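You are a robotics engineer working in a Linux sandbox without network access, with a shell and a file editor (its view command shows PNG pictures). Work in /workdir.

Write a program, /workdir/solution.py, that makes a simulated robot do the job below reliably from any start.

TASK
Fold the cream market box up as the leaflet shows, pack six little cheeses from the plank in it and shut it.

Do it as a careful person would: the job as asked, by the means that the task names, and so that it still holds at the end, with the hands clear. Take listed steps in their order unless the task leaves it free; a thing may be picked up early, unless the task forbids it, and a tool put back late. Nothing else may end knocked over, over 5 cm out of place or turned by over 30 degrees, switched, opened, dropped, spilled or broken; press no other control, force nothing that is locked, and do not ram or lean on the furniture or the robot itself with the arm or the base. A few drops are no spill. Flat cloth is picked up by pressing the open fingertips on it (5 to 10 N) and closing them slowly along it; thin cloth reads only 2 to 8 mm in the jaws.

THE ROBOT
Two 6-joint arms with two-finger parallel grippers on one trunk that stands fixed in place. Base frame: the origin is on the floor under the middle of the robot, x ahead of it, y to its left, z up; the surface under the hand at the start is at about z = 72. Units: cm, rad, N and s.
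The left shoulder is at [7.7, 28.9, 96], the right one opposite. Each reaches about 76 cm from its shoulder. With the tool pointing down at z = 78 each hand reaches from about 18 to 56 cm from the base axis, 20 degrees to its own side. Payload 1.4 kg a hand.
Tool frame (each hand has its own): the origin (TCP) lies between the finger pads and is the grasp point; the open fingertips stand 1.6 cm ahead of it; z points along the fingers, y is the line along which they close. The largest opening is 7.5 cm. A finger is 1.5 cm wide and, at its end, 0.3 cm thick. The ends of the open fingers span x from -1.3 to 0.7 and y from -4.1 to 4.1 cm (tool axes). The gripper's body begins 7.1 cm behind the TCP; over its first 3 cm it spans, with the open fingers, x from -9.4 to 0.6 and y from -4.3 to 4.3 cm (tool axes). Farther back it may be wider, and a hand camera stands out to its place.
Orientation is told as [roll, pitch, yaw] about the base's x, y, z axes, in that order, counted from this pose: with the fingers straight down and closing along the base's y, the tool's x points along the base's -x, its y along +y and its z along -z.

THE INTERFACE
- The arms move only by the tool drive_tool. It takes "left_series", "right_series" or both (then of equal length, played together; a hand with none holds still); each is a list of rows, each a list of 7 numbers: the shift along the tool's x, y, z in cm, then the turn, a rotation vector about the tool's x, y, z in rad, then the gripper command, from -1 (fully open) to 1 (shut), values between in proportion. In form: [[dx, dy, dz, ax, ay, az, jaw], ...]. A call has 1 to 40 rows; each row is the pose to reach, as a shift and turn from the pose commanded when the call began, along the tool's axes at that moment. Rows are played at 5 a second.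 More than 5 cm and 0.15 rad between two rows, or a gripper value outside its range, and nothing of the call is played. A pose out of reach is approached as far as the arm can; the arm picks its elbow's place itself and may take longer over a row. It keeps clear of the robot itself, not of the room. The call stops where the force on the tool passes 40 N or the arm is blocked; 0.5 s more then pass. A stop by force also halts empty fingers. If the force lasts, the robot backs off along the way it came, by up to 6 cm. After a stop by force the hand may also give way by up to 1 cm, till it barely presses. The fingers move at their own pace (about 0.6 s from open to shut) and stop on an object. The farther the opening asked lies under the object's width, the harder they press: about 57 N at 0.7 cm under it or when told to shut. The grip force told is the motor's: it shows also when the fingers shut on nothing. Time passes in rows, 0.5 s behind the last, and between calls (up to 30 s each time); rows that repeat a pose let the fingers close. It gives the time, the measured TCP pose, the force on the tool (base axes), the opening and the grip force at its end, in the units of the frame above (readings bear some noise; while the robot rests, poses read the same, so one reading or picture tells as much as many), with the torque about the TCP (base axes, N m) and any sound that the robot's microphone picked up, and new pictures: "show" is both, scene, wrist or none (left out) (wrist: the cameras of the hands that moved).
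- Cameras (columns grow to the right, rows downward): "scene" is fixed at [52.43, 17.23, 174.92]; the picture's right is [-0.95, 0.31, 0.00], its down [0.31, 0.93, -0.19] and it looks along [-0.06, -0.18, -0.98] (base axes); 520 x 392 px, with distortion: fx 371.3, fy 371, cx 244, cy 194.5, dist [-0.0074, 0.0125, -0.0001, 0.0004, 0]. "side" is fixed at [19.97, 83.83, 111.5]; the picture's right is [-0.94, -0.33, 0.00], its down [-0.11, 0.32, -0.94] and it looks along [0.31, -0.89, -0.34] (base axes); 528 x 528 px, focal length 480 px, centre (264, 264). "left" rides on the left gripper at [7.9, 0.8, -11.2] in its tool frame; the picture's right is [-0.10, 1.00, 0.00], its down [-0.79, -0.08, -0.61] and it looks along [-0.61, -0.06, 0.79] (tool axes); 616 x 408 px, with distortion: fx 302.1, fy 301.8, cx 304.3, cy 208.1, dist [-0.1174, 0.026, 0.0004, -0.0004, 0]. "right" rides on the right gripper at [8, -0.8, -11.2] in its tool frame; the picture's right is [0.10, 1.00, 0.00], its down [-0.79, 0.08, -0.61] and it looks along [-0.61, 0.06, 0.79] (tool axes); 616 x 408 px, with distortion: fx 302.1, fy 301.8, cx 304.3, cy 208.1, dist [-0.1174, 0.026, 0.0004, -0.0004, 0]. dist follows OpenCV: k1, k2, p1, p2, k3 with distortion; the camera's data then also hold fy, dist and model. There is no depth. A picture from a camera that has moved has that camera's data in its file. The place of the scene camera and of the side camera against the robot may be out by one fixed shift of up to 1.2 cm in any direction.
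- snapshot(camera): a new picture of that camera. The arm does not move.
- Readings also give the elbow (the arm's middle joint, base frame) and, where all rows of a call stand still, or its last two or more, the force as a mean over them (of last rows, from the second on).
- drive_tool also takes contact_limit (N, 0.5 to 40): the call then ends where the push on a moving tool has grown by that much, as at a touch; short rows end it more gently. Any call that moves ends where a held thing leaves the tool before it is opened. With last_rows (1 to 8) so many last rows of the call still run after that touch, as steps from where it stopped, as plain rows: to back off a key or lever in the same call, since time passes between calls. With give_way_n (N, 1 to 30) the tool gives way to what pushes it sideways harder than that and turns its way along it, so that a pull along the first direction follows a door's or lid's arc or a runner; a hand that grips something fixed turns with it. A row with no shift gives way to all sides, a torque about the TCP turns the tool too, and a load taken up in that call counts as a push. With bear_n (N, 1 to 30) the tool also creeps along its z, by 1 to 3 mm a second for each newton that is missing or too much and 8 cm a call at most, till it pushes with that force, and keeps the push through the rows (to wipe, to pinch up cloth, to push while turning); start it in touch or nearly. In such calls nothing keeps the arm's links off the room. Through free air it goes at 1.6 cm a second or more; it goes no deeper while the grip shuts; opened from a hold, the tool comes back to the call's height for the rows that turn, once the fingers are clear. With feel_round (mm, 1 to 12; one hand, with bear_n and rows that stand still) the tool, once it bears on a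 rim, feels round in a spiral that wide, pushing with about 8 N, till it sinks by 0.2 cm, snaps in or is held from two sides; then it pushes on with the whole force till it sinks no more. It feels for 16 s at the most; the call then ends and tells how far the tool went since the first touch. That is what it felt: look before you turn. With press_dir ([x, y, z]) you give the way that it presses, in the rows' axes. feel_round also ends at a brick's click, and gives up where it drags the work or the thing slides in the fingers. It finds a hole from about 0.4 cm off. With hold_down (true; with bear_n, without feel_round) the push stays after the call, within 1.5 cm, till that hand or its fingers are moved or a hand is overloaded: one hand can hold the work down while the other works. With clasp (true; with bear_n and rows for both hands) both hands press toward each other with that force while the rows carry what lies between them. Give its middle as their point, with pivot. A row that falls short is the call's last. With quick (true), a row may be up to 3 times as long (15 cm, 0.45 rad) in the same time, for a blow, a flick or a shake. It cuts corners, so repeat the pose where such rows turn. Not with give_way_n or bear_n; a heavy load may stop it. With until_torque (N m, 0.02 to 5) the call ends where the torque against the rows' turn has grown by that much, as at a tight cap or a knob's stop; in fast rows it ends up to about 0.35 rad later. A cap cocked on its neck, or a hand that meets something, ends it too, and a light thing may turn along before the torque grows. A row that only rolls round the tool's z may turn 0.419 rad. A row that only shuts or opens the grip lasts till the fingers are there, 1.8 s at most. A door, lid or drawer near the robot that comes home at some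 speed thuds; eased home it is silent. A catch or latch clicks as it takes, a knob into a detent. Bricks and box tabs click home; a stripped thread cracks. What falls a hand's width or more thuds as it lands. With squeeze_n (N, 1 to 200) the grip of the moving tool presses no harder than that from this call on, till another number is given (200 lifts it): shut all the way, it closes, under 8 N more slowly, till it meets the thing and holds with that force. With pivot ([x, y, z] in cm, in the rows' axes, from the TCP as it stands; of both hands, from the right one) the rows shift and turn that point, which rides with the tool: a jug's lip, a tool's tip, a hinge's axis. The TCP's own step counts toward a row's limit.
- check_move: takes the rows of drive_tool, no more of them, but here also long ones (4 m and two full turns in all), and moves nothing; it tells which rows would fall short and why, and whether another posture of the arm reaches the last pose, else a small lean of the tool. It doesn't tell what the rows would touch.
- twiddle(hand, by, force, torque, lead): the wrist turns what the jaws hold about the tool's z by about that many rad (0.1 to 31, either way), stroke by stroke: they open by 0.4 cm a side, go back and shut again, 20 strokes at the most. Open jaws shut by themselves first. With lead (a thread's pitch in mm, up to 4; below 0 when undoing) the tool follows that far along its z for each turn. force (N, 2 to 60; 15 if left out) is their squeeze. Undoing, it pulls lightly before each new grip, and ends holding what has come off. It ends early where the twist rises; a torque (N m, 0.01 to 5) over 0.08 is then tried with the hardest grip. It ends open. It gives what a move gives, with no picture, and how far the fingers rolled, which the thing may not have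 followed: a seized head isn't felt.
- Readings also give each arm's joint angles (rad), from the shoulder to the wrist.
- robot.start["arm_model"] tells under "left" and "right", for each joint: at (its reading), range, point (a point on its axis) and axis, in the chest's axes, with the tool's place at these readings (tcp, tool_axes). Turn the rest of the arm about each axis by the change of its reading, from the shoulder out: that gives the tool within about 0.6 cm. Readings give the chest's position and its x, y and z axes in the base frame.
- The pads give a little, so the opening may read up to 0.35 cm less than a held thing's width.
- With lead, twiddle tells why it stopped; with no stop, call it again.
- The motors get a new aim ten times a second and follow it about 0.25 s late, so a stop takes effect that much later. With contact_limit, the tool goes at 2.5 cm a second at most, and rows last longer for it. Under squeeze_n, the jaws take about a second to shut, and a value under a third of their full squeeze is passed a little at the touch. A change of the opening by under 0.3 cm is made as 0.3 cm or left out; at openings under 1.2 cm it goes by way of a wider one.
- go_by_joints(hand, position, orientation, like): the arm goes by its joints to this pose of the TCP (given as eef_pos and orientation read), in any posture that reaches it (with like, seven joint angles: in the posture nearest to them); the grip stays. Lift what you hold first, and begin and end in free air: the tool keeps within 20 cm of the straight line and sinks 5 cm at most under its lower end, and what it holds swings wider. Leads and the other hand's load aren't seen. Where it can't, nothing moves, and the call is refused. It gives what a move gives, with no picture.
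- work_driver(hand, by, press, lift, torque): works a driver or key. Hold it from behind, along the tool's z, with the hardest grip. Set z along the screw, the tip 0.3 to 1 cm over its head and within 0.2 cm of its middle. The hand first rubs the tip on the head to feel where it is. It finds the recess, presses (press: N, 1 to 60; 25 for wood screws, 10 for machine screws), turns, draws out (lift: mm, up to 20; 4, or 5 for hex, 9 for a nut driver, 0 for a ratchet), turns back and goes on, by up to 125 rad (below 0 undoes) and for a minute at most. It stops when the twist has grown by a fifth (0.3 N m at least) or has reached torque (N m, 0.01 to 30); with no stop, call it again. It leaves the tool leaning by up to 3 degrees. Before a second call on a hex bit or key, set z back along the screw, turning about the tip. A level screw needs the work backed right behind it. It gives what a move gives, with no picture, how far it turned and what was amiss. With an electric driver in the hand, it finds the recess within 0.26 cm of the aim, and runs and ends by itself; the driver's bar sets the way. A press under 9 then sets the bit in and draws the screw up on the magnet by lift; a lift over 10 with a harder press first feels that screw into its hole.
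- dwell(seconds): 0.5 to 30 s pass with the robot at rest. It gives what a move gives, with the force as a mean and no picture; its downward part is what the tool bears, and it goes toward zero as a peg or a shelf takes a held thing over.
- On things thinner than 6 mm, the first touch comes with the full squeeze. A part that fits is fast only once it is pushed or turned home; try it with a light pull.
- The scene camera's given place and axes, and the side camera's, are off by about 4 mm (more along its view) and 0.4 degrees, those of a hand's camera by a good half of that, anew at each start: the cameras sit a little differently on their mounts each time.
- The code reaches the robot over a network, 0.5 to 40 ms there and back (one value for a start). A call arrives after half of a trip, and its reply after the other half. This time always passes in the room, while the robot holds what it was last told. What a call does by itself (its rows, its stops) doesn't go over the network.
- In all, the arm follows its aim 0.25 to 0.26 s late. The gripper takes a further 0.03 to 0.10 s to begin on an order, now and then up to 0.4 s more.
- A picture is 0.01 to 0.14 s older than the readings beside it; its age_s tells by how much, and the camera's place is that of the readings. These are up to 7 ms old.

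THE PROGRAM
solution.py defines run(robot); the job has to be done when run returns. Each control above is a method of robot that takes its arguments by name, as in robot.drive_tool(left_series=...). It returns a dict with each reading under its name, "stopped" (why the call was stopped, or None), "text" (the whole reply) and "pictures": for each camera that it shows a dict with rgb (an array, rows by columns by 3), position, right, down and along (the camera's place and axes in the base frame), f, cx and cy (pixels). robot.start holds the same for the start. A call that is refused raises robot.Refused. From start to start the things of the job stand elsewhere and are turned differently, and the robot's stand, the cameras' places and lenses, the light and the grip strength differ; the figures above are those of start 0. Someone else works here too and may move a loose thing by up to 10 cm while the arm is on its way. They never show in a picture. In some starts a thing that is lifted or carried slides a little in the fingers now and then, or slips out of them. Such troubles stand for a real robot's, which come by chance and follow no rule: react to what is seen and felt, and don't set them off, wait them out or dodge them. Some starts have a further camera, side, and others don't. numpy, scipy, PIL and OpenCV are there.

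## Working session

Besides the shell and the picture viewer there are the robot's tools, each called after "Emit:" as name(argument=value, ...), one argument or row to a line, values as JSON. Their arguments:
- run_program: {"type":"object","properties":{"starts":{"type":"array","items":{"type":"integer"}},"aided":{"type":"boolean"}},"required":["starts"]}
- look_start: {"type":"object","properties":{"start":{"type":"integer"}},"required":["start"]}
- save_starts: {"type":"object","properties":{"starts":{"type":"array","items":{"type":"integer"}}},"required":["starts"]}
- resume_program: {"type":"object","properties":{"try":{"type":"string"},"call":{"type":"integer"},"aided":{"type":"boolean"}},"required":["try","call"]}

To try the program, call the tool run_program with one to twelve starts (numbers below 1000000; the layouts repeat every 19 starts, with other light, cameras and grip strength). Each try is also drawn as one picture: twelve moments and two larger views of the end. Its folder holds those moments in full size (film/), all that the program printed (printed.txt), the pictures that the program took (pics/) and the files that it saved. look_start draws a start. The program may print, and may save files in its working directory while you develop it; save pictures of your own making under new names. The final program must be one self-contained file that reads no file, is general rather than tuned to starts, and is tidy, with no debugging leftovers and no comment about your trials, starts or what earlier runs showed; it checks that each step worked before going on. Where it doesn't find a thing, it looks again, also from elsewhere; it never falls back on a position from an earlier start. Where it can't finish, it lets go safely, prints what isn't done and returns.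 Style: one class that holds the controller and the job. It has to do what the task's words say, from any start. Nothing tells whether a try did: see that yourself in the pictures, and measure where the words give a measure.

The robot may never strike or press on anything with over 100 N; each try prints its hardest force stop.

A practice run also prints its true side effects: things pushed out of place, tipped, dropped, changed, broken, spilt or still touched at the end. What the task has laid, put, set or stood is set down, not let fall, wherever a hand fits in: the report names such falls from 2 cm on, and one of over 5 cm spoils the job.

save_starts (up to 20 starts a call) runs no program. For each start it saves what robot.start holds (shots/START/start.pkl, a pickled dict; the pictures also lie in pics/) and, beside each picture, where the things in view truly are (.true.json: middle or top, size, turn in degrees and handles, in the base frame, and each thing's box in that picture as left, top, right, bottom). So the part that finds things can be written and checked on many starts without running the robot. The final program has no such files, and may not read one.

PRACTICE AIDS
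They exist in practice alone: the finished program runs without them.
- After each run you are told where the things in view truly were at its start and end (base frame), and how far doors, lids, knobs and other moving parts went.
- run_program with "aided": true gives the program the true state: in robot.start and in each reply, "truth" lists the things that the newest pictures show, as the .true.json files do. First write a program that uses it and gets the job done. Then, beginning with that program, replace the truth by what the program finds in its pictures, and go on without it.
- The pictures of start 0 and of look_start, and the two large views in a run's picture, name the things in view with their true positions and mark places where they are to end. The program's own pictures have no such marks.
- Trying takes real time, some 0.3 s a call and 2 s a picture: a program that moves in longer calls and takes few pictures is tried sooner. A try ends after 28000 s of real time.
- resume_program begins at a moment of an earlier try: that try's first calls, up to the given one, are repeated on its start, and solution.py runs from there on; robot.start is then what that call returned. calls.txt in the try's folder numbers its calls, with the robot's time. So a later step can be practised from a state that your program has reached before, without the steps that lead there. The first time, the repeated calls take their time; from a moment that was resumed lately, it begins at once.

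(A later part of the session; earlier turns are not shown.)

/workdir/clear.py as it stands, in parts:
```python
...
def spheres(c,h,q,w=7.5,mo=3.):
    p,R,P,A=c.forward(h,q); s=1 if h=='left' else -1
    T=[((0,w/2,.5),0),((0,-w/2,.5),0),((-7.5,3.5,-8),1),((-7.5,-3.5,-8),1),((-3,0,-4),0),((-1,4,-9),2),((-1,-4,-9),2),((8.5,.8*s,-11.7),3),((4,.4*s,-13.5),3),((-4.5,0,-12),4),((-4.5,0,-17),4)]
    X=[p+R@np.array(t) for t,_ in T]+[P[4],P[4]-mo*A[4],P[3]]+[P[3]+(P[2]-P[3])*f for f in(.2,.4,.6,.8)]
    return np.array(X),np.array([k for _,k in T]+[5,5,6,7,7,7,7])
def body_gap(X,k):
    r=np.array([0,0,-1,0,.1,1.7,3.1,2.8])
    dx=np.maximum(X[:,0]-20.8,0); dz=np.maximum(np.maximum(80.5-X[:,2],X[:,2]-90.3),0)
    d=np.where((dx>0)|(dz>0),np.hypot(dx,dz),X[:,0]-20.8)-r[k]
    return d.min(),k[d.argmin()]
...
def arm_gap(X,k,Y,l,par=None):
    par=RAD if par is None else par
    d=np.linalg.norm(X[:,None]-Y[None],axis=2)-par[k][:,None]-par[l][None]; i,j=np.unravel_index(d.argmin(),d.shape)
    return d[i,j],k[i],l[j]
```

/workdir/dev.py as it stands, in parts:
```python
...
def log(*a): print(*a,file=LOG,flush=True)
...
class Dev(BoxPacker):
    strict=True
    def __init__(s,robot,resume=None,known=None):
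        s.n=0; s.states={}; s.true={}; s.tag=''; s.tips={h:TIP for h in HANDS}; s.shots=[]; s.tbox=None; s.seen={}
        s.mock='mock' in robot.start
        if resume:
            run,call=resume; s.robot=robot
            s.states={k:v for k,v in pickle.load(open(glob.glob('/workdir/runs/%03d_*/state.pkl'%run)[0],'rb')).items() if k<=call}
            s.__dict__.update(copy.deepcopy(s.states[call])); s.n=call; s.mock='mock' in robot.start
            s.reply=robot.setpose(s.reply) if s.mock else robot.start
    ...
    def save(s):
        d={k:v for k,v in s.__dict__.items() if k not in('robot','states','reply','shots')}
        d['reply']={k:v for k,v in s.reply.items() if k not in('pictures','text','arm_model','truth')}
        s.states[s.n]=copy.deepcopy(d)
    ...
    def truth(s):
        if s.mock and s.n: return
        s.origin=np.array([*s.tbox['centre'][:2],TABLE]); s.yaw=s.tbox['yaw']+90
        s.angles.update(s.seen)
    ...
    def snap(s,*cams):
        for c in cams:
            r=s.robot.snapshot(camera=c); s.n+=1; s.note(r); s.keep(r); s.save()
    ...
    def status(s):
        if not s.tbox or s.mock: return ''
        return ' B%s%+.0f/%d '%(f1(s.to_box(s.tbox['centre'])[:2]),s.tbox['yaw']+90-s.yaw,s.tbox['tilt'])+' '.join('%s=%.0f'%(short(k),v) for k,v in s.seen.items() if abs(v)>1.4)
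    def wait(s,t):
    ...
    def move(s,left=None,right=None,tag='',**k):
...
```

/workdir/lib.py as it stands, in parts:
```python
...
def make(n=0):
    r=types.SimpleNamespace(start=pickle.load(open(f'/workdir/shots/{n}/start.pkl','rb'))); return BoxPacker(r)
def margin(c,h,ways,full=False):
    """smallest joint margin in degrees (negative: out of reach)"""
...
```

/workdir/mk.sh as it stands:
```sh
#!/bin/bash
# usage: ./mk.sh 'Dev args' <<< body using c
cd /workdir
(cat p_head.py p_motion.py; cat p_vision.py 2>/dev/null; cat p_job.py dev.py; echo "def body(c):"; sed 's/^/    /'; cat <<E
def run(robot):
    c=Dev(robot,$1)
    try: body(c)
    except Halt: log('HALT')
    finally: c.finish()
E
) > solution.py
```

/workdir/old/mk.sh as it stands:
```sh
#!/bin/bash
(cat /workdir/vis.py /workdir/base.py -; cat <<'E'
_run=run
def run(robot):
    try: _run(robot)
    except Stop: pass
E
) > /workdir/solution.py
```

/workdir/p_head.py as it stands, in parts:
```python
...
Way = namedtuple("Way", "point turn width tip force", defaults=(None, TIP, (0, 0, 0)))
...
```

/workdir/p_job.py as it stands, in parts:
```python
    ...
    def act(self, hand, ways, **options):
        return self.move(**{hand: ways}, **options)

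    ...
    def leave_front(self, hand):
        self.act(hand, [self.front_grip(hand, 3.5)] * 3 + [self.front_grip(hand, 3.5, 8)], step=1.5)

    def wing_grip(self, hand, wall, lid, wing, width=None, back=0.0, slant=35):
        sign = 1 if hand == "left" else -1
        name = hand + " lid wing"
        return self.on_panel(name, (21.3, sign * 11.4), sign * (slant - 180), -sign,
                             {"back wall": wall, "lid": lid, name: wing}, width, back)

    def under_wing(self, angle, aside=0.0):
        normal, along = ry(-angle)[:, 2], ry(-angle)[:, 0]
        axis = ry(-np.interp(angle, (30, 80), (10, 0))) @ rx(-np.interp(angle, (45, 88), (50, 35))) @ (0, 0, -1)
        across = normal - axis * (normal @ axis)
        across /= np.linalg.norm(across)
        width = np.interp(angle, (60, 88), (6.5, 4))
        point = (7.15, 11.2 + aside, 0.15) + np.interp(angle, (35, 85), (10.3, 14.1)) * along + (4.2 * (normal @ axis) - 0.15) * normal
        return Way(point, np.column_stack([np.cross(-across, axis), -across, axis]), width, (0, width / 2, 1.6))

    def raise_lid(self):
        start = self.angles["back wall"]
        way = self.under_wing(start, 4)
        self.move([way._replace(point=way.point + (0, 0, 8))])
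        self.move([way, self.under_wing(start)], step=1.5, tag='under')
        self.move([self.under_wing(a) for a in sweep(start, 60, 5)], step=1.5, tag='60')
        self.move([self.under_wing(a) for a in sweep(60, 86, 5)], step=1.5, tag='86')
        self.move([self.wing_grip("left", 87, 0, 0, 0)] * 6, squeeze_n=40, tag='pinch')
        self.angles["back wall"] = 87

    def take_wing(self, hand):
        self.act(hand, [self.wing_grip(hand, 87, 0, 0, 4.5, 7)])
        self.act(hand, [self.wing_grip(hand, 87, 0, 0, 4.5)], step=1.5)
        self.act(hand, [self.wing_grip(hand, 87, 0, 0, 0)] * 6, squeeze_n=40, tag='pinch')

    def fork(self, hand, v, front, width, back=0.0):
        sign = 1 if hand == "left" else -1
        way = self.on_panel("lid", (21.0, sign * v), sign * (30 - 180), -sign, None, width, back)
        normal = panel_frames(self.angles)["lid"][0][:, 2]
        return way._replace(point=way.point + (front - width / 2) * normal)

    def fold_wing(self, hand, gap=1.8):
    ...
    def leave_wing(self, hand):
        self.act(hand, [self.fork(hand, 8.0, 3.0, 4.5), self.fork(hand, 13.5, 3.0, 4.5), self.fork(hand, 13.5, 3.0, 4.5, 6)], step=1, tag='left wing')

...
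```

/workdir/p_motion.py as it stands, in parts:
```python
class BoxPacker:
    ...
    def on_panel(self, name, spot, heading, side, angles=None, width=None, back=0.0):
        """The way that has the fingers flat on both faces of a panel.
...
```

Emit:
resume_program(
  try="runs/041_start0",
  call=109,
  aided=true,
)

```text
start 0: the program ran to its end; ended at 347 s after 15 calls; force stops 0; side effects: cheese box front is still touched; cheese box inner is still touched; picture: runs/042_start0/film.png
truly, at the start (base frame, cm): cream market box middle [41.6, 13.0, 72.1], turned -88.0 degrees; little cheese middle [45.0, -17.7, 74.2], turned 120.0 degrees; cream market box inside top [41.8, 13.0, 72.3], turned -88.0 degrees; little cheese middle [36.8, -17.7, 74.2], turned -5.0 degrees; little cheese middle [36.8, -9.3, 74.2], turned -59.0 degrees; little cheese middle [53.2, -17.7, 74.2], turned 66.0 degrees; little cheese middle [45.0, -9.3, 74.2], turned -162.0 degrees; little cheese middle [53.2, -9.3, 74.2], turned -56.0 degrees; plank middle [45.0, -13.5, 72.5], turned -90.0 degrees; cream market box front wall middle [32.0, 12.6, 72.1], turned to -0.0 degrees (shut 90.0, open 0.0); cream market box wall top middle [29.2, 12.5, 72.1], turned to 0.0 degrees (shut 90.0, open 0.0); cream market box inner wall middle [26.5, 12.4, 72.1], turned to 0.0 degrees (shut 90.0, open 0.0); cream market box right front ear middle [32.4, 0.5, 72.1], turned to -0.0 degrees (shut 90.0, open 0.0); cream market box right side middle [42.1, 0.9, 72.1], turned to 0.0 degrees (shut 90.0, open 0.0); cream market box left front ear middle [31.4, 24.7, 72.1], turned to -0.0 degrees (shut 90.0, open 0.0); cream market box left side middle [41.2, 25.1,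 72.1], turned to -0.0 degrees (shut 90.0, open 0.0)
truly, at the end (base frame, cm): cream market box middle [39.6, 12.0, 72.6], turned -91.0 degrees; little cheese middle [45.0, -17.7, 74.2], turned 120.0 degrees; cream market box inside top [39.8, 12.0, 72.8], turned -91.0 degrees; little cheese middle [36.8, -17.7, 74.2], turned -5.0 degrees; little cheese middle [36.8, -9.3, 74.2], turned -59.0 degrees; little cheese middle [53.2, -17.7, 74.2], turned 66.0 degrees; little cheese middle [45.0, -9.3, 74.2], turned -162.0 degrees; little cheese middle [53.2, -9.3, 74.2], turned -56.0 degrees; cream market box right front ear middle [32.6, 5.3, 74.7], turned to 89.6 degrees (shut 90.0, open 0.0); cream market box wall top middle [32.6, 12.0, 77.3], turned to 80.6 degrees (shut 90.0, open 0.0); cream market box inner wall middle [33.0, 12.1, 75.0], turned to 99.8 degrees (shut 90.0, open 0.0); cream market box front wall middle [32.4, 12.1, 74.8], turned to 89.6 degrees (shut 90.0, open 0.0); cream market box right side middle [39.3, 2.3, 74.9], turned to 88.9 degrees (shut 90.0, open 0.0); cream market box left back ear middle [46.9, 18.8, 75.5], turned to 81.7 degrees (shut 90.0, open 0.0); cream market box left side middle [39.7, 21.6, 75.3], turned to 88.9 degrees (shut 90.0, open 0.0); cream market box right back ear middle [46.5, 4.8, 75.2], turned to 82.9 degrees (shut 90.0, open 0.0)
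truly, parts that move: cream market box front wall turns from 90 (shut) to 0 (open) degrees: -0 at the start, -0 to 90.2 on the way, 89.6 at the end; cream market box wall top turns from 90 (shut) to 0 (open) degrees: 0 at the start, 0 to 80.9 on the way, 80.6 at the end; cream market box inner wall turns from 90 (shut) to 0 (open) degrees: 0 at the start, 0 to 99.8 on the way, 99.8 at the end; cream market box right front ear turns from 90 (shut) to 0 (open) degrees: -0 at the start, -0 to 90 on the way, 89.6 at the end; cream market box right side turns from 90 (shut) to 0 (open) degrees: 0 at the start, 0 to 88.9 on the way, 88.9 at the end; cream market box left front ear turns from 90 (shut) to 0 (open) degrees: -0 at the start, -0 to -0 on the way, -0 at the end; cream market box left side turns from 90 (shut) to 0 (open) degrees: -0 at the start, -0 to 88.9 on the way, 88.9 at the end; cream market box left back ear turns from 90 (shut) to 0 (open) degrees: 82.8 at the start, 81.7 to 86.8 on the way, 81.7 at the end
```

```bash
cd /workdir && ./lg 260 | head -50; cat tile.py; python3 - <<'EOF'
import glob
from PIL import Image
fs=sorted(glob.glob('/workdir/runs/042_start0/pics/*side.png'))
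ims=[Image.open(f).crop((100,120,380,390)).resize((420,405)) for f in fs]
W=Image.new('RGB',(420*4,405*2))
for i,m in enumerate(ims): W.paste(m,(i%4*420,i//4*405))
W.save('/workdir/tmp/t.png')
EOF
```

```text
/workdir/runs/042_start0
{'left side': 88.7, 'right side': 88.7, 'left front ear': 89.9, 'right front ear': 89.6, 'left back ear': 82.8, 'right back ear': 82.9, 'front wall': 89.6, 'wall top': 80.8, 'inner wall': 99.6, 'back wall': 30.9, 'lid': 0.0, 'left lid wing': 1.3, 'right lid wi
110  l(17.5 15.3 10.3) d(-0.1 0.1 0.1) F(-5.6 -1.9 -0.8) B(0.0 0.0)-1/3 RFE=90 WT=81 IW=100 FW=90 RS=89 RBE=83 LBE=83 
111  l(17.7 15.3 2.4) d(0.0 0.1 0.2) F(-2.2 -0.6 0.3) B(0.0 0.0)+0/3 RFE=90 WT=81 IW=100 FW=90 RS=89 LBE=83 RBE=83 
113 under l(17.4 11.3 1.7) d(-0.2 0.1 -0.5) F(0.9 0.4 -0.7) B(0.0 0.0)-1/2 RFE=90 WT=81 IW=100 FW=90 RS=89 LBE=82 L=3 
115 40 l(16.7 11.3 4.7) d(-0.2 0.1 -0.4) F(2.2 0.8 -1.4) B(-0.0 -0.1)-1/2 RFE=90 WT=81 IW=100 FW=90 RS=89 LBE=82 L=4 
{'right front ear': 90, 'left lid wing': 1, 'wall top': 81, 'inner wall': 100, 'front wall': 90, 'right side': 89, 'left back ear': 82, 'lid': 4}
117 50 l(16.0 11.6 6.8) d(-0.2 0.4 -0.7) F(4.7 1.8 -0.5) B(-0.0 -0.1)-1/2 RFE=90 WT=81 IW=100 FW=90 RS=89 LBE=84 L=4 
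{'right front ear': 90, 'left lid wing': 1, 'wall top': 81, 'inner wall': 100, 'front wall': 90, 'right side': 89, 'left back ear': 84, 'lid': 4}
119 60 l(14.7 12.0 8.9) d(-0.1 0.8 -0.9) F(2.9 1.5 0.1) B(-0.0 -0.2)-1/2 RFE=90 WT=81 IW=100 FW=90 RS=89 LBE=86 L=6 
{'right front ear': 90, 'left lid wing': 1, 'wall top': 81, 'inner wall': 100, 'front wall': 90, 'right side': 89, 'left back ear': 86, 'lid': 6}
121 72 l(12.4 12.2 11.4) d(0.1 1.0 -0.8) F(3.5 2.1 -0.9) B(0.1 -0.3)-2/3 RFE=90 LLW=3 WT=81 IW=100 FW=90 RS=89 LBE=87 RBE=87 
{'right front ear': 90, 'left lid wing': 3, 'wall top': 81, 'inner wall': 100, 'front wall': 90, 'right side': 89, 'left back ear': 87, 'right back ear': 87}
123 86 l(8.5 11.3 14.0) d(0.0 0.1 -0.2) F(2.9 0.5 0.1) B(0.1 -0.3)-2/2 RFE=90 WT=81 IW=100 FW=90 RS=89 LBE=82 LS=89 RBE=83 
{'right front ear': 90, 'wall top': 81, 'inner wall': 100, 'front wall': 90, 'right side': 89, 'left back ear': 82, 'left side': 89, 'right back ear': 83}
import sys
from PIL import Image, ImageDraw
# tile.py out cols scale rot files...
out,cols,sc,rot=sys.argv[1],int(sys.argv[2]),float(sys.argv[3]),int(sys.argv[4])
fs=sys.argv[5:]
ims=[Image.open(f).convert('RGB') for f in fs]
ims=[i.rotate(rot,expand=True).resize((int(i.width*sc),int(i.height*sc)),Image.LANCZOS) for i in ims]
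w=max(i.width for i in ims);h=max(i.height for i in ims)
W=Image.new('RGB',(w*cols,h*((len(ims)+cols-1)//cols)))
for k,i in enumerate(ims):
    ImageDraw.Draw(i).text((3,3),fs[k].split('/')[-1],fill=(0,255,0))
    W.paste(i,((k%cols)*w,(k//cols)*h))
W.save(out)
```

View /workdir/tmp/t.png

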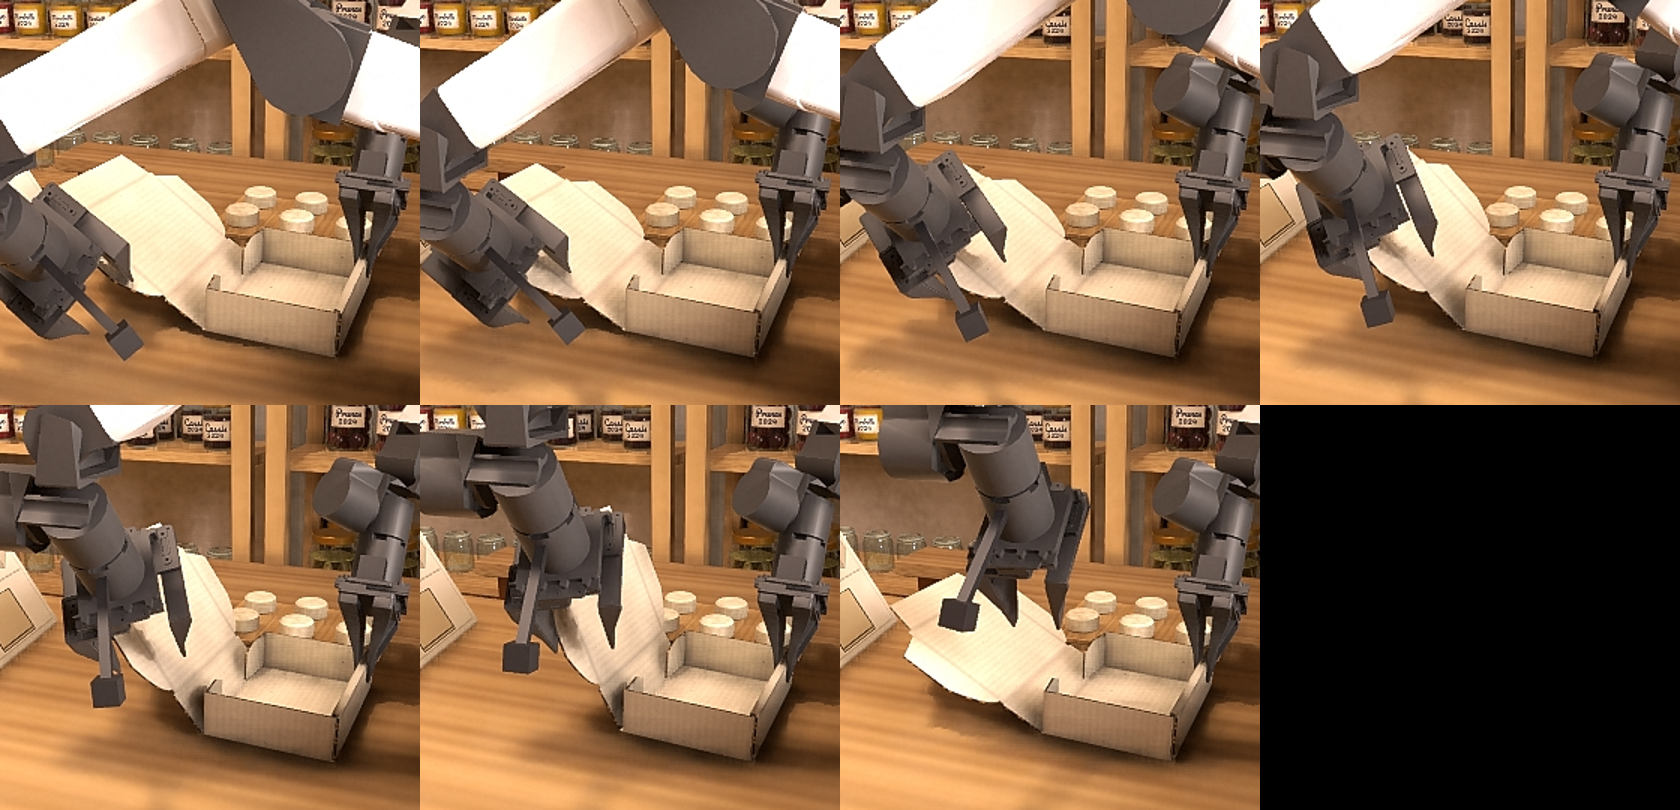

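```bash
cd /workdir && python3 - <<'EOF'
s=open('p_job.py').read()
s=s.replace("point = (7.15, 11.2 + aside, 0.15)","point = (7.15, 9.7 + aside, 0.15)")
s=s.replace("way = self.under_wing(start, 4)","way = self.under_wing(start, 5.5)")
s=s.replace("""self.move([self.wing_grip("left", 87, 0, 0, 0)] * 6, squeeze_n=40, tag='pinch')
        self.angles["back wall"] = 87""","""self.move([self.under_wing(86, 1.7)], step=0.8, tag='out')
        self.move([self.wing_grip("left", 87, 0, 0, 0)] * 6, squeeze_n=40, tag='pinch')
        self.angles["back wall"] = 87""")
s=s.replace("""start = self.angles["back wall"]
        way = self.under""","""start = 26
        way = self.under""")
open('p_job.py','w').write(s)
EOF
cat > crop.py <<'EOF'
import glob,sys
from PIL import Image
d=sorted(glob.glob('/workdir/runs/*'))[-1]
box=tuple(map(int,sys.argv[1].split(','))) if len(sys.argv)>1 else (120,140,380,380)
fs=sorted(glob.glob(d+'/pics/*side.png'))
k=1.4; w,h=int((box[2]-box[0])*k),int((box[3]-box[1])*k)
ims=[Image.open(f).crop(box).resize((w,h),Image.LANCZOS) for f in fs]
c=min(4,len(ims))
W=Image.new('RGB',(w*c,h*((len(ims)+c-1)//c)))
for i,m in enumerate(ims): W.paste(m,(i%c*w,i//c*h))
W.save('/workdir/tmp/t.png')
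EOF
./mk.sh 'resume=(41,109)' <<'EOF'
c.truth()
c.raise_lid()
c.leave_front('right')
c.move(right=[Way((-4,-16,20),c.wing_grip('right',87,0,0).turn)])
c.take_wing('right')
c.snap('side')
c.fold_wing('left')
c.snap('side')
c.fold_wing('right')
c.snap('side')
c.leave_wing('left')
c.snap('side')
log(c.true)
EOF
```

```text
(no output)
```

Emit:
resume_program(
  try="runs/041_start0",
  call=109,
  aided=true,
)

```text
start 0: the program ran to its end; ended at 431 s after 32 calls; force stops 0; side effects: none; picture: runs/043_start0/film.png
truly, at the start (base frame, cm): cream market box middle [41.6, 13.0, 72.1], turned -88.0 degrees; little cheese middle [45.0, -17.7, 74.2], turned 120.0 degrees; cream market box inside top [41.8, 13.0, 72.3], turned -88.0 degrees; little cheese middle [36.8, -17.7, 74.2], turned -5.0 degrees; little cheese middle [36.8, -9.3, 74.2], turned -59.0 degrees; little cheese middle [53.2, -17.7, 74.2], turned 66.0 degrees; little cheese middle [45.0, -9.3, 74.2], turned -162.0 degrees; little cheese middle [53.2, -9.3, 74.2], turned -56.0 degrees; plank middle [45.0, -13.5, 72.5], turned -90.0 degrees; cream market box front wall middle [32.0, 12.6, 72.1], turned to -0.0 degrees (shut 90.0, open 0.0); cream market box wall top middle [29.2, 12.5, 72.1], turned to 0.0 degrees (shut 90.0, open 0.0); cream market box inner wall middle [26.5, 12.4, 72.1], turned to 0.0 degrees (shut 90.0, open 0.0); cream market box right front ear middle [32.4, 0.5, 72.1], turned to -0.0 degrees (shut 90.0, open 0.0); cream market box right side middle [42.1, 0.9, 72.1], turned to 0.0 degrees (shut 90.0, open 0.0); cream market box left front ear middle [31.4, 24.7, 72.1], turned to -0.0 degrees (shut 90.0, open 0.0); cream market box left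 side middle [41.2, 25.1, 72.1], turned to -0.0 degrees (shut 90.0, open 0.0)
truly, at the end (base frame, cm): cream market box middle [28.9, 8.9, 72.1], turned -88.0 degrees; little cheese middle [45.0, -17.7, 74.2], turned 120.0 degrees; cream market box inside top [29.1, 8.9, 72.3], turned -88.0 degrees; little cheese middle [36.8, -17.7, 74.2], turned -5.0 degrees; little cheese middle [36.8, -9.3, 74.2], turned -59.0 degrees; little cheese middle [53.2, -17.7, 74.2], turned 66.0 degrees; little cheese middle [45.0, -9.3, 74.2], turned -162.0 degrees; little cheese middle [53.2, -9.3, 74.2], turned -56.0 degrees; cream market box lid flap middle [52.6, 9.7, 83.8], turned to 0.5 degrees (shut 90.0, open 0.0); cream market box right lid wing middle [45.2, -0.5, 80.2], turned to 67.2 degrees (shut 90.0, open 0.0); cream market box lid middle [45.6, 9.4, 78.7], turned to 3.5 degrees (shut 90.0, open 0.0); cream market box left lid wing middle [44.5, 19.4, 80.2], turned to 66.1 degrees (shut 90.0, open 0.0); cream market box back wall middle [38.2, 9.2, 73.5], turned to 32.4 degrees (shut 90.0, open 0.0); cream market box right back ear middle [36.3, 2.2, 74.7], turned to 83.2 degrees (shut 90.0, open 0.0); cream market box left back ear middle [35.8, 16.1, 74.7], turned to 83.2 degrees (shut 90.0, open 0.0); cream market box right side middle [29.3, -0.8, 74.6], turned to 88.7 degrees (shut 90.0, open 0.0)
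truly, parts that move: cream market box front wall turns from 90 (shut) to 0 (open) degrees: -0 at the start, -0 to 89.9 on the way, 89.5 at the end; cream market box wall top turns from 90 (shut) to 0 (open) degrees: 0 at the start, 0 to 80.8 on the way, 80.1 at the end; cream market box inner wall turns from 90 (shut) to 0 (open) degrees: 0 at the start, 0 to 99.6 on the way, 98.9 at the end; cream market box right front ear turns from 90 (shut) to 0 (open) degrees: -0 at the start, -0 to 89.8 on the way, 89.6 at the end; cream market box right side turns from 90 (shut) to 0 (open) degrees: 0 at the start, 0 to 88.7 on the way, 88.7 at the end; cream market box left front ear turns from 90 (shut) to 0 (open) degrees: -0 at the start, -0 to 89.6 on the way, 89.6 at the end; cream market box left side turns from 90 (shut) to 0 (open) degrees: -0 at the start, -0 to 88.7 on the way, 88.7 at the end; cream market box right back ear turns from 90 (shut) to 0 (open) degrees: 82.9 at the start, 82.9 to 88.2 on the way, 83.2 at the end
```

```bash
cd /workdir && ./lg 200 | sed -E 's/ (RFE|LFE|WT|IW|FW|LS|RS)=[0-9]+//g'; python3 crop.py
```

```text
/workdir/runs/043_start0
110  l(17.5 15.3 10.3) d(-0.1 0.1 0.1) F(-5.6 -1.9 -0.8) B(0.0 0.0)-1/3 RBE=83 
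111 under l(17.4 9.8 1.8) d(-0.2 0.1 -0.4) F(4.5 0.2 -0.9) B(-0.0 -0.1)-1/2 LBE=82 L=3 
112 60 l(15.0 10.1 9.3) d(0.1 0.4 -0.5) F(1.6 1.4 -0.7) B(-0.0 -0.1)-1/2 LBE=86 L=7 
113 86 l(8.8 9.8 14.0) d(0.3 0.1 -0.2) F(4.3 0.1 -0.5) B(-0.1 0.0)-1/3 LLW=2 L=11 LBE=88 
114 out l(8.8 11.3 14.0) d(0.3 -0.1 -0.2) F(0.2 0.1 -0.8) B(-0.2 0.1)+0/3 LLW=2 L=11 
115 pinch l(8.1 11.3 14.4) d(0.2 -0.1 0.1) F(0.1 -0.3 -0.3) w0.23 B(-0.2 0.1)+0/3 L=12 
116  r(-6.9 -5.1 9.7) d(-0.1 -0.1 -0.5) F(1.1 1.5 -0.7) B(-0.3 0.1)+0/3 L=12 LBE=88 
117  r(-4.2 -16.0 19.6) d(-0.2 -0.0 -0.4) F(0.7 1.4 0.7) B(-0.3 0.0)+0/3 L=12 LBE=88 BW=74 
118  r(8.2 -15.3 20.2) d(-0.0 0.1 0.2) F(-2.1 -0.7 -1.4) B(-0.3 0.0)+0/3 L=12 LBE=88 BW=74 RBE=88 
119  r(7.9 -11.3 14.8) d(0.0 0.1 0.5) F(-0.2 -0.1 0.5) B(-0.3 0.0)+0/3 L=12 LBE=88 RBE=88 
120 pinch r(7.9 -11.3 14.4) d(-0.0 0.1 0.1) F(0.1 0.7 0.4) w0.23 B(-0.4 0.0)+0/3 L=12 RBE=88 LBE=88 
122 wing l(5.7 8.2 14.3) d(-0.2 -0.1 -0.1) F(-1.9 0.3 -0.8) w0.23 B(-0.9 0.0)-1/3 LLW=113 L=12 LF=-5 LBE=88 RBE=88 BW=71 
124  l(5.7 9.9 14.2) d(-0.2 -0.1 -0.2) F(-0.3 -0.3 -0.4) w0.23 B(-0.9 0.1)-1/3 LLW=71 L=13 LBE=88 RBE=88 
125 off l(3.5 10.9 18.4) d(0.1 0.0 -0.2) F(1.0 -0.2 -0.5) B(-0.9 0.1)-1/3 LLW=66 L=13 RBE=88 BW=71 
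126  l(7.8 14.3 14.3) d(0.0 0.0 0.3) F(-0.6 -0.1 -0.7) B(-0.9 0.1)-1/3 LLW=66 L=13 RBE=88 LBE=88 
127 in l(7.3 10.0 13.7) d(-0.1 0.7 -0.3) F(-0.8 1.9 0.6) B(-0.8 0.0)-1/3 RLW=-2 LLW=88 L=13 LBE=88 RBE=88 
128 hem l(6.9 8.8 13.6) d(-0.3 2.3 -0.4) F(-0.2 4.7 -0.2) B(-0.8 -1.6)+0/2 LLW=87 L=13 LBE=88 RBE=88 
131 wing r(5.7 -10.4 15.0) d(-0.2 -2.2 0.6) F(1.4 -1.3 1.3) w0.23 B(-2.3 -2.4)+1/3 RLW=115 LLW=91 L=12 LF=-13 RBE=88 LBE=88 BW=69 
133  r(6.5 -11.2 14.5) d(0.6 -1.3 0.1) F(1.1 -2.8 1.3) w0.23 B(-2.0 -2.2)+3/1 RLW=75 LLW=91 L=13 LF=-2 RBE=88 LBE=88 
134 off r(3.5 -11.3 18.2) d(0.1 -0.3 -0.4) F(1.8 1.5 -0.9) B(-10.3 -4.4)-4/14 RLW=71 LLW=75 L=5 RBE=85 LBE=85 BW=43 
135  r(7.8 -14.2 14.5) d(0.0 0.1 0.5) F(-0.9 0.1 0.7) B(-10.7 -3.2)+1/0 LLW=66 RLW=67 L=4 LBE=83 RBE=83 BW=32 
136 in r(7.5 -9.2 14.3) d(0.0 0.1 0.3) F(-0.6 -0.8 -0.1) B(-10.7 -3.2)+1/0 LLW=66 RLW=67 L=4 LBE=83 RBE=83 BW=32 
137 hem r(7.2 -6.5 14.4) d(0.0 -0.0 0.3) F(-1.7 -1.1 -0.4) B(-10.7 -3.2)+1/0 LLW=66 RLW=67 L=4 LBE=83 BW=32 RBE=83 
140 left wing l(7.4 16.4 19.2) d(-0.0 -0.1 -0.0) F(-2.0 -0.7 0.1) B(-10.7 -3.2)+1/0 RLW=67 L=4 LLW=66 BW=32 RBE=83 LBE=83 
{'front wall': 89.5, 'wall top': 80.1, 'inner wall': 98.9, 'right front ear': 89.6, 'right side': 88.7, 'left front ear': 89.6, 'left side': 88.7, 'left back ear': 83.2, 'right back ear': 83.2, 'back 
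```

View /workdir/tmp/t.png

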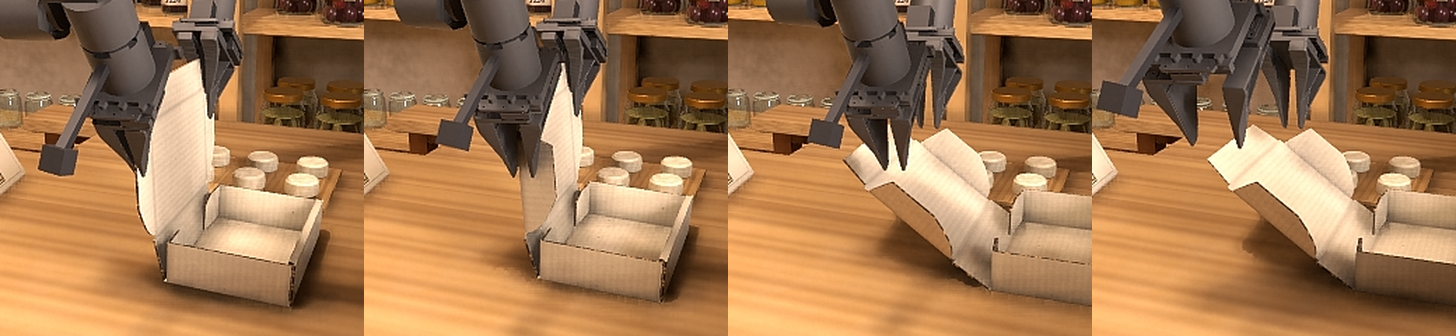

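```bash
cd /workdir && sed -i "s/for k,v in s.seen.items() if abs(v)>1.4)/for k,v in s.seen.items() if abs(v)>1.4 and short(k) not in s.hide)/; s/    strict=True/    strict=True; hide=()/" dev.py && ./mk.sh 'resume=(43,126)' <<'EOF'
c.hide=('RFE','LFE','WT','IW','FW','LS','RS','LBE','RBE')
h='left'
def fk(v,front,w,f=0): return c.fork(h,v,front,w)._replace(force=(0,-f,0))
c.act(h,[fk(10.5,3.0,4.8)],step=.8,tag='a')
c.act(h,[fk(9.2,3.0,4.8,2)],step=.8,tag='b')
c.act(h,[fk(8.0,3.0,4.8,3)],step=.8,tag='c'); c.snap('side')
c.act(h,[fk(7.3,2.6,4.0,4)],step=.8,tag='d')
c.act(h,[fk(7.0,2.0,2.8,4)]*2,step=.8,tag='e')
c.act(h,[fk(7.0,1.65,1.8,4)]*3,step=.8,tag='f',squeeze_n=30); c.snap('side')
c.act(h,[fk(7.0,1.65,1.8,0)]*2,step=.8,tag='g')
c.act(h,[fk(7.0,1.05,1.2,0)]*3,step=.8,tag='h')
c.act(h,[fk(7.0,.15,0,0)]*5,step=.8,tag='i'); c.snap('side')
EOF
```

```text
(no output)
```

Emit:
resume_program(
  try="runs/043_start0",
  call=126,
  aided=true,
)

```text
start 0: the program ran to its end; ended at 388 s after 12 calls; force stops 0; side effects: cheese box lid is still touched; cheese box right dust is still touched; cheese box left dust is still touched; picture: runs/044_start0/film.png
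truly, at the start (base frame, cm): cream market box middle [41.6, 13.0, 72.1], turned -88.0 degrees; little cheese middle [45.0, -17.7, 74.2], turned 120.0 degrees; cream market box inside top [41.8, 13.0, 72.3], turned -88.0 degrees; little cheese middle [36.8, -17.7, 74.2], turned -5.0 degrees; little cheese middle [36.8, -9.3, 74.2], turned -59.0 degrees; little cheese middle [53.2, -17.7, 74.2], turned 66.0 degrees; little cheese middle [45.0, -9.3, 74.2], turned -162.0 degrees; little cheese middle [53.2, -9.3, 74.2], turned -56.0 degrees; plank middle [45.0, -13.5, 72.5], turned -90.0 degrees; cream market box front wall middle [32.0, 12.6, 72.1], turned to -0.0 degrees (shut 90.0, open 0.0); cream market box wall top middle [29.2, 12.5, 72.1], turned to 0.0 degrees (shut 90.0, open 0.0); cream market box inner wall middle [26.5, 12.4, 72.1], turned to 0.0 degrees (shut 90.0, open 0.0); cream market box right front ear middle [32.4, 0.5, 72.1], turned to -0.0 degrees (shut 90.0, open 0.0); cream market box right side middle [42.1, 0.9, 72.1], turned to 0.0 degrees (shut 90.0, open 0.0); cream market box left front ear middle [31.4, 24.7, 72.1], turned to -0.0 degrees (shut 90.0, open 0.0); cream market box left side middle [41.2, 25.1, 72.1], turned to -0.0 degrees (shut 90.0, open 0.0)
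truly, at the end (base frame, cm): cream market box middle [38.3, 11.4, 72.6], turned -87.0 degrees; little cheese middle [45.0, -17.7, 74.2], turned 120.0 degrees; cream market box inside top [38.4, 11.4, 72.7], turned -87.0 degrees; little cheese middle [36.8, -17.7, 74.2], turned -5.0 degrees; little cheese middle [36.8, -9.3, 74.2], turned -59.0 degrees; little cheese middle [53.2, -17.7, 74.2], turned 66.0 degrees; little cheese middle [45.0, -9.3, 74.2], turned -162.0 degrees; little cheese middle [53.2, -9.3, 74.2], turned -56.0 degrees; cream market box left lid wing middle [46.7, 19.0, 84.6], turned to 172.0 degrees (shut 90.0, open 0.0); cream market box right lid wing middle [47.8, 0.7, 84.5], turned to 2.3 degrees (shut 90.0, open 0.0); cream market box lid middle [47.3, 11.7, 84.2], turned to 13.1 degrees (shut 90.0, open 0.0); cream market box lid flap middle [48.0, 11.6, 92.9], turned to -1.4 degrees (shut 90.0, open 0.0); cream market box left back ear middle [44.7, 18.6, 75.5], turned to 87.9 degrees (shut 90.0, open 0.0); cream market box right back ear middle [45.4, 4.7, 75.3], turned to 87.9 degrees (shut 90.0, open 0.0); cream market box back wall middle [46.2, 11.7, 75.3], turned to 70.3 degrees (shut 90.0, open 0.0); cream market box left side middle [37.7, 21.0, 75.1], turned to 88.7 degrees (shut 90.0, open 0.0)
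truly, parts that move: cream market box front wall turns from 90 (shut) to 0 (open) degrees: -0 at the start, -0 to 89.9 on the way, 89.5 at the end; cream market box wall top turns from 90 (shut) to 0 (open) degrees: 0 at the start, 0 to 80.8 on the way, 80.1 at the end; cream market box inner wall turns from 90 (shut) to 0 (open) degrees: 0 at the start, 0 to 99.6 on the way, 98.9 at the end; cream market box right front ear turns from 90 (shut) to 0 (open) degrees: -0 at the start, -0 to 89.8 on the way, 89.6 at the end; cream market box right side turns from 90 (shut) to 0 (open) degrees: 0 at the start, 0 to 88.7 on the way, 88.7 at the end; cream market box left front ear turns from 90 (shut) to 0 (open) degrees: -0 at the start, -0 to 89.6 on the way, 89.6 at the end; cream market box left side turns from 90 (shut) to 0 (open) degrees: -0 at the start, -0 to 88.7 on the way, 88.7 at the end; cream market box right back ear turns from 90 (shut) to 0 (open) degrees: 82.9 at the start, 82.9 to 88.2 on the way, 87.9 at the end
```

```bash
cd /workdir && ./lg 200; python3 crop.py
```

```text
/workdir/runs/044_start0
127 a l(7.0 10.9 13.7) d(-0.2 0.4 -0.3) F(2.5 1.0 -0.9) B(-0.9 0.1)-1/3 LLW=76 L=13 
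128 b l(6.9 9.2 13.7) d(-0.3 -0.0 -0.3) F(3.2 2.3 -0.3) B(-0.8 -0.1)-1/3 LLW=97 L=13 BW=71 
129 c l(7.0 7.9 13.7) d(-0.3 -0.1 -0.3) F(-1.9 3.1 -0.3) B(-0.8 -0.4)+0/3 LLW=112 L=13 BW=70 
131 d l(7.0 6.7 13.8) d(-0.3 -0.6 -0.2) F(1.2 2.0 -0.2) w4.14 B(-0.7 -0.6)-1/3 LLW=124 L=13 BW=70 
132 e l(7.0 6.5 13.8) d(-0.3 -0.5 -0.2) F(-1.1 3.4 -0.4) B(-0.7 -0.7)+0/2 LLW=133 L=13 BW=70 
133 f l(7.1 6.4 13.8) d(-0.1 -0.6 -0.2) F(-0.2 2.5 -1.0) w1.63 B(-1.0 -1.0)+1/2 LLW=149 RLW=2 L=13 BW=71 stopped in row 3 (left hand): the held thing left the tool; the commanded pose is now the measu
135 g l(7.1 6.7 13.8) d(-0.0 -0.3 -0.2) F(-0.4 0.3 -0.8) w1.63 B(-1.0 -1.0)+1/2 LLW=149 RLW=2 L=13 BW=71 
136 h l(7.2 6.8 13.8) d(-0.3 -0.2 -0.2) F(-0.6 -0.4 0.2) B(-1.1 -1.1)+2/3 LLW=157 RLW=2 L=13 BW=70 stopped in row 3 (left hand): the held thing left the tool; the commanded pose is now the measured on
137 i l(7.4 6.9 13.9) d(-0.3 -0.1 -0.1) F(-1.6 -0.8 -0.1) w0.49 B(-1.2 -0.9)+2/3 LLW=172 RLW=2 L=13 BW=70 
```

View /workdir/tmp/t.png

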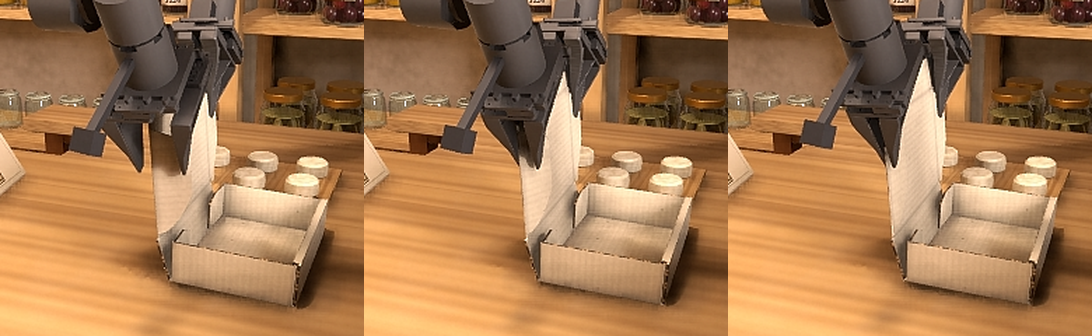

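```bash
cd /workdir && cat dry.py lib.py clear.py | head -120; cat tmp/p3.py | head -40
```

```text
"""dry run of solution.py on ideal arms: catches crashes and rows out of reach"""
import sys,pickle,json,runpy,os,numpy as np
sys.path.insert(0,'/workdir')
from kin import *
n=int(sys.argv[1]) if len(sys.argv)>1 else 0
exec(open('/workdir/clear.py').read())
class K:
    def forward(s,h,q): return ARM[h].fk(q,True)
class Robot:
    class Refused(Exception): pass
    def __init__(s):
        s.start=pickle.load(open(f'/workdir/shots/{n}/start.pkl','rb')); s.start['truth']=json.load(open(f'/workdir/shots/{n}/pics/000_scene.true.json'))['things']
        s.start['mock']=1; s.d=dict(s.start); s.k=0; s.sync(); s.d['truth']=None
    def sync(s):
        s.P={h:(np.array(s.d[h+'_eef_pos']),rpy(*s.d[h+'_orientation'])) for h in ARM}; s.q={h:np.array(s.d[h+'_joint angles'])[[0,1,3,4,5,6]] for h in ARM}
    def drive_tool(s,**k):
        s.k+=1; s.d=dict(s.d); tr={h:[(s.q[h],s.d[h+'_grip_width'])] for h in ARM}
        for h in ARM:
            rows=k.get(h+'_series')
            if not rows: continue
            assert len(rows)<=40; p0,Q=s.P[h]; bad=0; prev=np.zeros(7); near=99
            for i,r in enumerate(rows):
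                r=np.array(r)
                if np.linalg.norm(r[:3]-prev[:3])>5 or (Rot.from_rotvec(prev[3:6]).inv()*Rot.from_rotvec(r[3:6])).magnitude()>.15: print('call',s.k,h,'row',i,'too long')
                prev=r; p,R=p0+Q@r[:3],Q@Rot.from_rotvec(r[3:6]).as_matrix(); s.q[h],e=ARM[h].ik(p,R,s.q[h])
                tr[h].append((s.q[h],(1-r[6])*3.75))
                if e>bad: bad=e; at=(i,p.round(1),s.q[h].round(2))
            if bad>.1: print('call',s.k,h,'short by %.1f'%bad,*at)
            s.P[h]=(p,R); s.d[h+'_eef_pos']=list(p); s.d[h+'_orientation']=list(Rot.from_matrix(R@R0).as_euler('xyz')); s.d[h+'_grip_width']=max(.23,(1-rows[-1][6])*3.75)
            s.d[h+'_joint angles']=list(np.insert(s.q[h],2,0))
        N=max(map(len,tr.values())); W={}
        for i in range(1,N):
            S={h:spheres(K(),h,*tr[h][min(i,len(tr[h])-1)]) for h in ARM}
            for h in ARM:
                if len(tr[h])>1:
                    g,a=body_gap(*S[h]); W[h]=min(W.get(h,(99,)),(round(g,1),NAMES[a],i))
                    q=tr[h][i][0]; m=np.degrees(np.minimum(q-ARM[h].rng[:,0],ARM[h].rng[:,1]-q)); m[2]-=12; W[h+' joint']=min(W.get(h+' joint',(99,)),(round(m.min()/3,1),'j%d'%m.argmin(),i))
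                    X,kk=S[h]; z=X[:,2]-72-np.array([-9,1,2.5,1.5,3.5,4,4,4])[kk]; W[h+' table']=min(W.get(h+' table',(99,)),(round(z.min()+2,1),NAMES[kk[z.argmin()]],i))
            g,a,b=arm_gap(*S['left'],*S['right']); W['arms']=min(W.get('arms',(99,)),(round(g-1,1),NAMES[a]+'-'+NAMES[b],i))
        t=' '.join('%s %.1f %s @%d;'%(h,*w) for h,w in W.items() if w[0]<3)
        if t: print('call',s.k,t)
        s.d['pictures']={}; s.d['text']=''; return s.d
    def setpose(s,reply):
        s.d.update(reply); s.sync(); return s.d
    def dwell(s,**k): s.k+=1; return s.d
    def snapshot(s,camera): s.k+=1; return {'pictures':{},'text':''}
os.makedirs('/workdir/tmp/dry',exist_ok=True); os.chdir('/workdir/tmp/dry')
import warnings; warnings.simplefilter('ignore')
runpy.run_path('/workdir/solution.py')['run'](Robot()); print('dry ok')
import os,pickle,types
_d=os.getcwd(); os.chdir('/workdir/tmp')
exec(''.join(open('/workdir/'+f).read() for f in('p_head.py','p_motion.py','p_vision.py','p_job.py') if os.path.exists('/workdir/'+f)))
os.chdir(_d); np.set_printoptions(precision=2,suppress=True,linewidth=200)
def make(n=0):
    r=types.SimpleNamespace(start=pickle.load(open(f'/workdir/shots/{n}/start.pkl','rb'))); return BoxPacker(r)
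def margin(c,h,ways,full=False):
    """smallest joint margin in degrees (negative: out of reach)"""
    arm=c.arms[h]; rng=arm['range'].copy(); wide=rng+np.array([-.7,.7]); wide[2,0]=.03; arm['range']=wide; worst=(999,)
    for w in ways:
        R=rz(c.yaw)@w.turn; p=c.to_world(w.point)-R@np.array(w.tip)
        s=arm['points'][0]; q=np.array([.5,.9,1.1,1.3,1.57,0]); best=None
        for q0 in(-.6,0,.6):
            q[0]=q0; qq,e=c.inverse(h,p,R,q.copy()); m=np.degrees(np.minimum(qq-rng[:,0],rng[:,1]-qq)); m[2]=np.degrees(rng[2,1]-qq[2]) if qq[2]>.1 else -1
            v=(m.min() if e<.1 else -90,int(m.argmin()),qq)
            if best is None or v[0]>best[0]: best=v
            if v[0]>0: break
        if best[0]<worst[0]: worst=best
    arm['range']=rng
    return worst if full else '%4.0f:%d'%worst[:2]
# sphere model of the robot's self-collision guard (planning aid only)
NAMES='tip flank rail cam cyl motor wrist fore'.split()
def spheres(c,h,q,w=7.5,mo=3.):
    p,R,P,A=c.forward(h,q); s=1 if h=='left' else -1
    T=[((0,w/2,.5),0),((0,-w/2,.5),0),((-7.5,3.5,-8),1),((-7.5,-3.5,-8),1),((-3,0,-4),0),((-1,4,-9),2),((-1,-4,-9),2),((8.5,.8*s,-11.7),3),((4,.4*s,-13.5),3),((-4.5,0,-12),4),((-4.5,0,-17),4)]
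    X=[p+R@np.array(t) for t,_ in T]+[P[4],P[4]-mo*A[4],P[3]]+[P[3]+(P[2]-P[3])*f for f in(.2,.4,.6,.8)]
    return np.array(X),np.array([k for _,k in T]+[5,5,6,7,7,7,7])
def body_gap(X,k):
    r=np.array([0,0,-1,0,.1,1.7,3.1,2.8])
    dx=np.maximum(X[:,0]-20.8,0); dz=np.maximum(np.maximum(80.5-X[:,2],X[:,2]-90.3),0)
    d=np.where((dx>0)|(dz>0),np.hypot(dx,dz),X[:,0]-20.8)-r[k]
    return d.min(),k[d.argmin()]
RAD=np.array([1.8,1.9,1,1.3,2.6,3.7,5,4.3])
def arm_gap(X,k,Y,l,par=None):
    par=RAD if par is None else par
    d=np.linalg.norm(X[:,None]-Y[None],axis=2)-par[k][:,None]-par[l][None]; i,j=np.unravel_index(d.argmin(),d.shape)
    return d[i,j],k[i],l[j]
exec(open('/workdir/lib.py').read()); exec(open('/workdir/clear.py').read())
c=make(0)
def sp(h,w): return spheres(c,h,margin(c,h,[w],True)[2],2 if w.width is None else w.width)
print(c.under_wing(88).turn, c.wing_grip('left',88,0,0).turn,sep='\n')
for x,y,yaw in((38,12,0),(38,12,15),(38,12,30),(36,12,20),(40,12,25)):
    c.origin=np.array([x,y,72.]); c.yaw=yaw; g=c.front_grip('right'); S=sp('right',g)
    print(x,y,yaw,'hold',margin(c,'right',[g]),'%.1f'%body_gap(*S)[0])
    for W in ([c.under_wing(28,4)]+[c.under_wing(a) for a in(28,45,60,75,88)],[c.wing_grip('left',*a) for a in((88,0,0),(35,65,0),(50,65,0),(80,10,50),(80,10,100),(80,10,150),(80,0,150))]):
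        print('   ',' | '.join('%s b%.0f a%.0f'%(margin(c,'left',[w]),body_gap(*sp('left',w))[0],arm_gap(*S,*sp('left',w))[0]) for w in W))
for x,y,yaw in((38,12,0),(38,12,-15),(38,15,-25),(40,10,-10)):
    c.origin=np.array([x,y,72.]); c.yaw=yaw; g=c.front_grip('left'); S=sp('left',g)
    print(x,y,yaw,'hold',margin(c,'left',[g]),'%.1f'%body_gap(*S)[0])
    for W in ([c.wing_grip('right',*a) for a in((52,30,0),(52,45,0),(80,10,50),(80,10,100),(80,10,150),(80,0,150))],):
        print('   ',' | '.join('%s b%.0f a%.0f'%(margin(c,'right',[w]),body_gap(*sp('right',w))[0],arm_gap(*S,*sp('right',w))[0]) for w in W))
```

```bash
cd /workdir && cat > tmp/p4.py <<'EOF'
exec(open('/workdir/lib.py').read()); exec(open('/workdir/clear.py').read())
c=make(0)
def sp(h,w): return spheres(c,h,margin(c,h,[w],True)[2],2 if w.width is None else w.width)
c.angles.update({'back wall':73,'lid':14})
for x,y,yaw in((38,12,0),(42,12,0),(40,8,0),(42,12,15),(42,12,-15)):
    c.origin=np.array([x,y,72.]); c.yaw=yaw
    g=c.on_panel('lid',(18.5,-7),180-65,1); S=sp('right',g); gl=c.on_panel('lid',(18.5,7),65-180,-1)
    print(x,y,yaw,'hold',margin(c,'right',[g]),'%.1f'%body_gap(*S)[0],'left hem',margin(c,'left',[gl]))
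    for slant in (0,20,40,55):
        W=[c.on_panel('lid flap',(27.3,3+slant/20),slant-180,-1,{'lid flap':a}) for a in (0,40,60,80,100)]
        print('   ',slant,' | '.join('%s b%.0f a%.0f'%(margin(c,'left',[w]),body_gap(*sp('left',w))[0],arm_gap(*S,*sp('left',w))[0]) for w in W))
EOF
python3 tmp/p4.py
```

```text
38 12 0 hold   33:4 18.9 left hem   16:5
    0   -1:3 b23 a7 |   56:5 b18 a7 |   40:2 b13 a7 |   24:3 b4 a7 |  -29:3 b-2 a7
    20   11:3 b25 a12 |   46:5 b18 a11 |   28:2 b12 a11 |   11:3 b3 a10 |  -39:3 b-3 a10
    40   17:3 b25 a13 |   37:5 b18 a12 |   25:2 b11 a12 |    6:3 b3 a11 |  -40:3 b-2 a11
    55   17:3 b25 a14 |   28:5 b18 a13 |   28:5 b11 a13 |   10:3 b3 a12 |  -34:3 b0 a12
42 12 0 hold   31:4 19.3 left hem   17:5
    0  -90:3 b21 a7 |   53:5 b22 a7 |   48:2 b15 a7 |   26:3 b5 a7 |  -22:3 b2 a7
    20    0:3 b23 a12 |   44:5 b21 a11 |   36:2 b13 a11 |   15:3 b4 a10 |  -29:3 b0 a10
    40    9:3 b24 a13 |   36:5 b21 a12 |   34:5 b13 a12 |   12:3 b4 a11 |  -29:3 b2 a11
    55   10:3 b23 a14 |   28:5 b21 a13 |   28:5 b14 a13 |   16:3 b6 a12 |  -24:3 b4 a12
40 8 0 hold   29:4 19.9 left hem   23:4
    0  -90:3 b21 a7 |   59:5 b20 a7 |   51:2 b14 a7 |   30:3 b5 a7 |  -20:3 b0 a7
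    20    6:3 b23 a12 |   49:5 b20 a11 |   36:2 b13 a11 |   16:3 b3 a10 |  -29:3 b-1 a10
    40   18:3 b25 a13 |   42:5 b19 a12 |   31:2 b12 a12 |   10:3 b3 a11 |  -31:3 b-0 a11
    55   23:3 b24 a14 |   36:5 b19 a13 |   33:2 b12 a13 |   10:3 b4 a12 |  -27:3 b2 a12
42 12 15 hold  -90:3 15.1 left hem   24:4
    0  -90:3 b21 a7 |   57:3 b22 a7 |   47:4 b16 a7 |   35:4 b6 a7 |  -21:3 b2 a7
    20   14:3 b25 a12 |   57:2 b21 a11 |   36:2 b13 a11 |   18:3 b4 a10 |  -29:3 b-0 a10
    40   29:3 b26 a13 |   45:2 b19 a12 |   27:2 b11 a12 |    6:3 b3 a11 |  -35:3 b-1 a11
    55   34:4 b25 a14 |   42:2 b17 a13 |   25:2 b10 a13 |    3:3 b2 a12 |  -33:3 b-0 a12
42 12 -15 hold   43:4 17.4 left hem  -90:3
    0  -90:3 b21 a7 |   40:5 b21 a7 |   37:5 b14 a7 |   21:3 b5 a7 |  -24:3 b1 a7
    20  -90:3 b22 a12 |   31:5 b21 a11 |   30:5 b14 a11 |   17:3 b5 a10 |  -27:3 b2 a10
    40  -90:3 b20 a12 |   19:5 b23 a12 |   21:5 b16 a12 |   23:3 b8 a11 |  -24:3 b5 a11
    55  -90:3 b20 a13 |    3:5 b24 a13 |    6:5 b19 a13 |   16:5 b11 a12 |  -20:4 b17 a12
```

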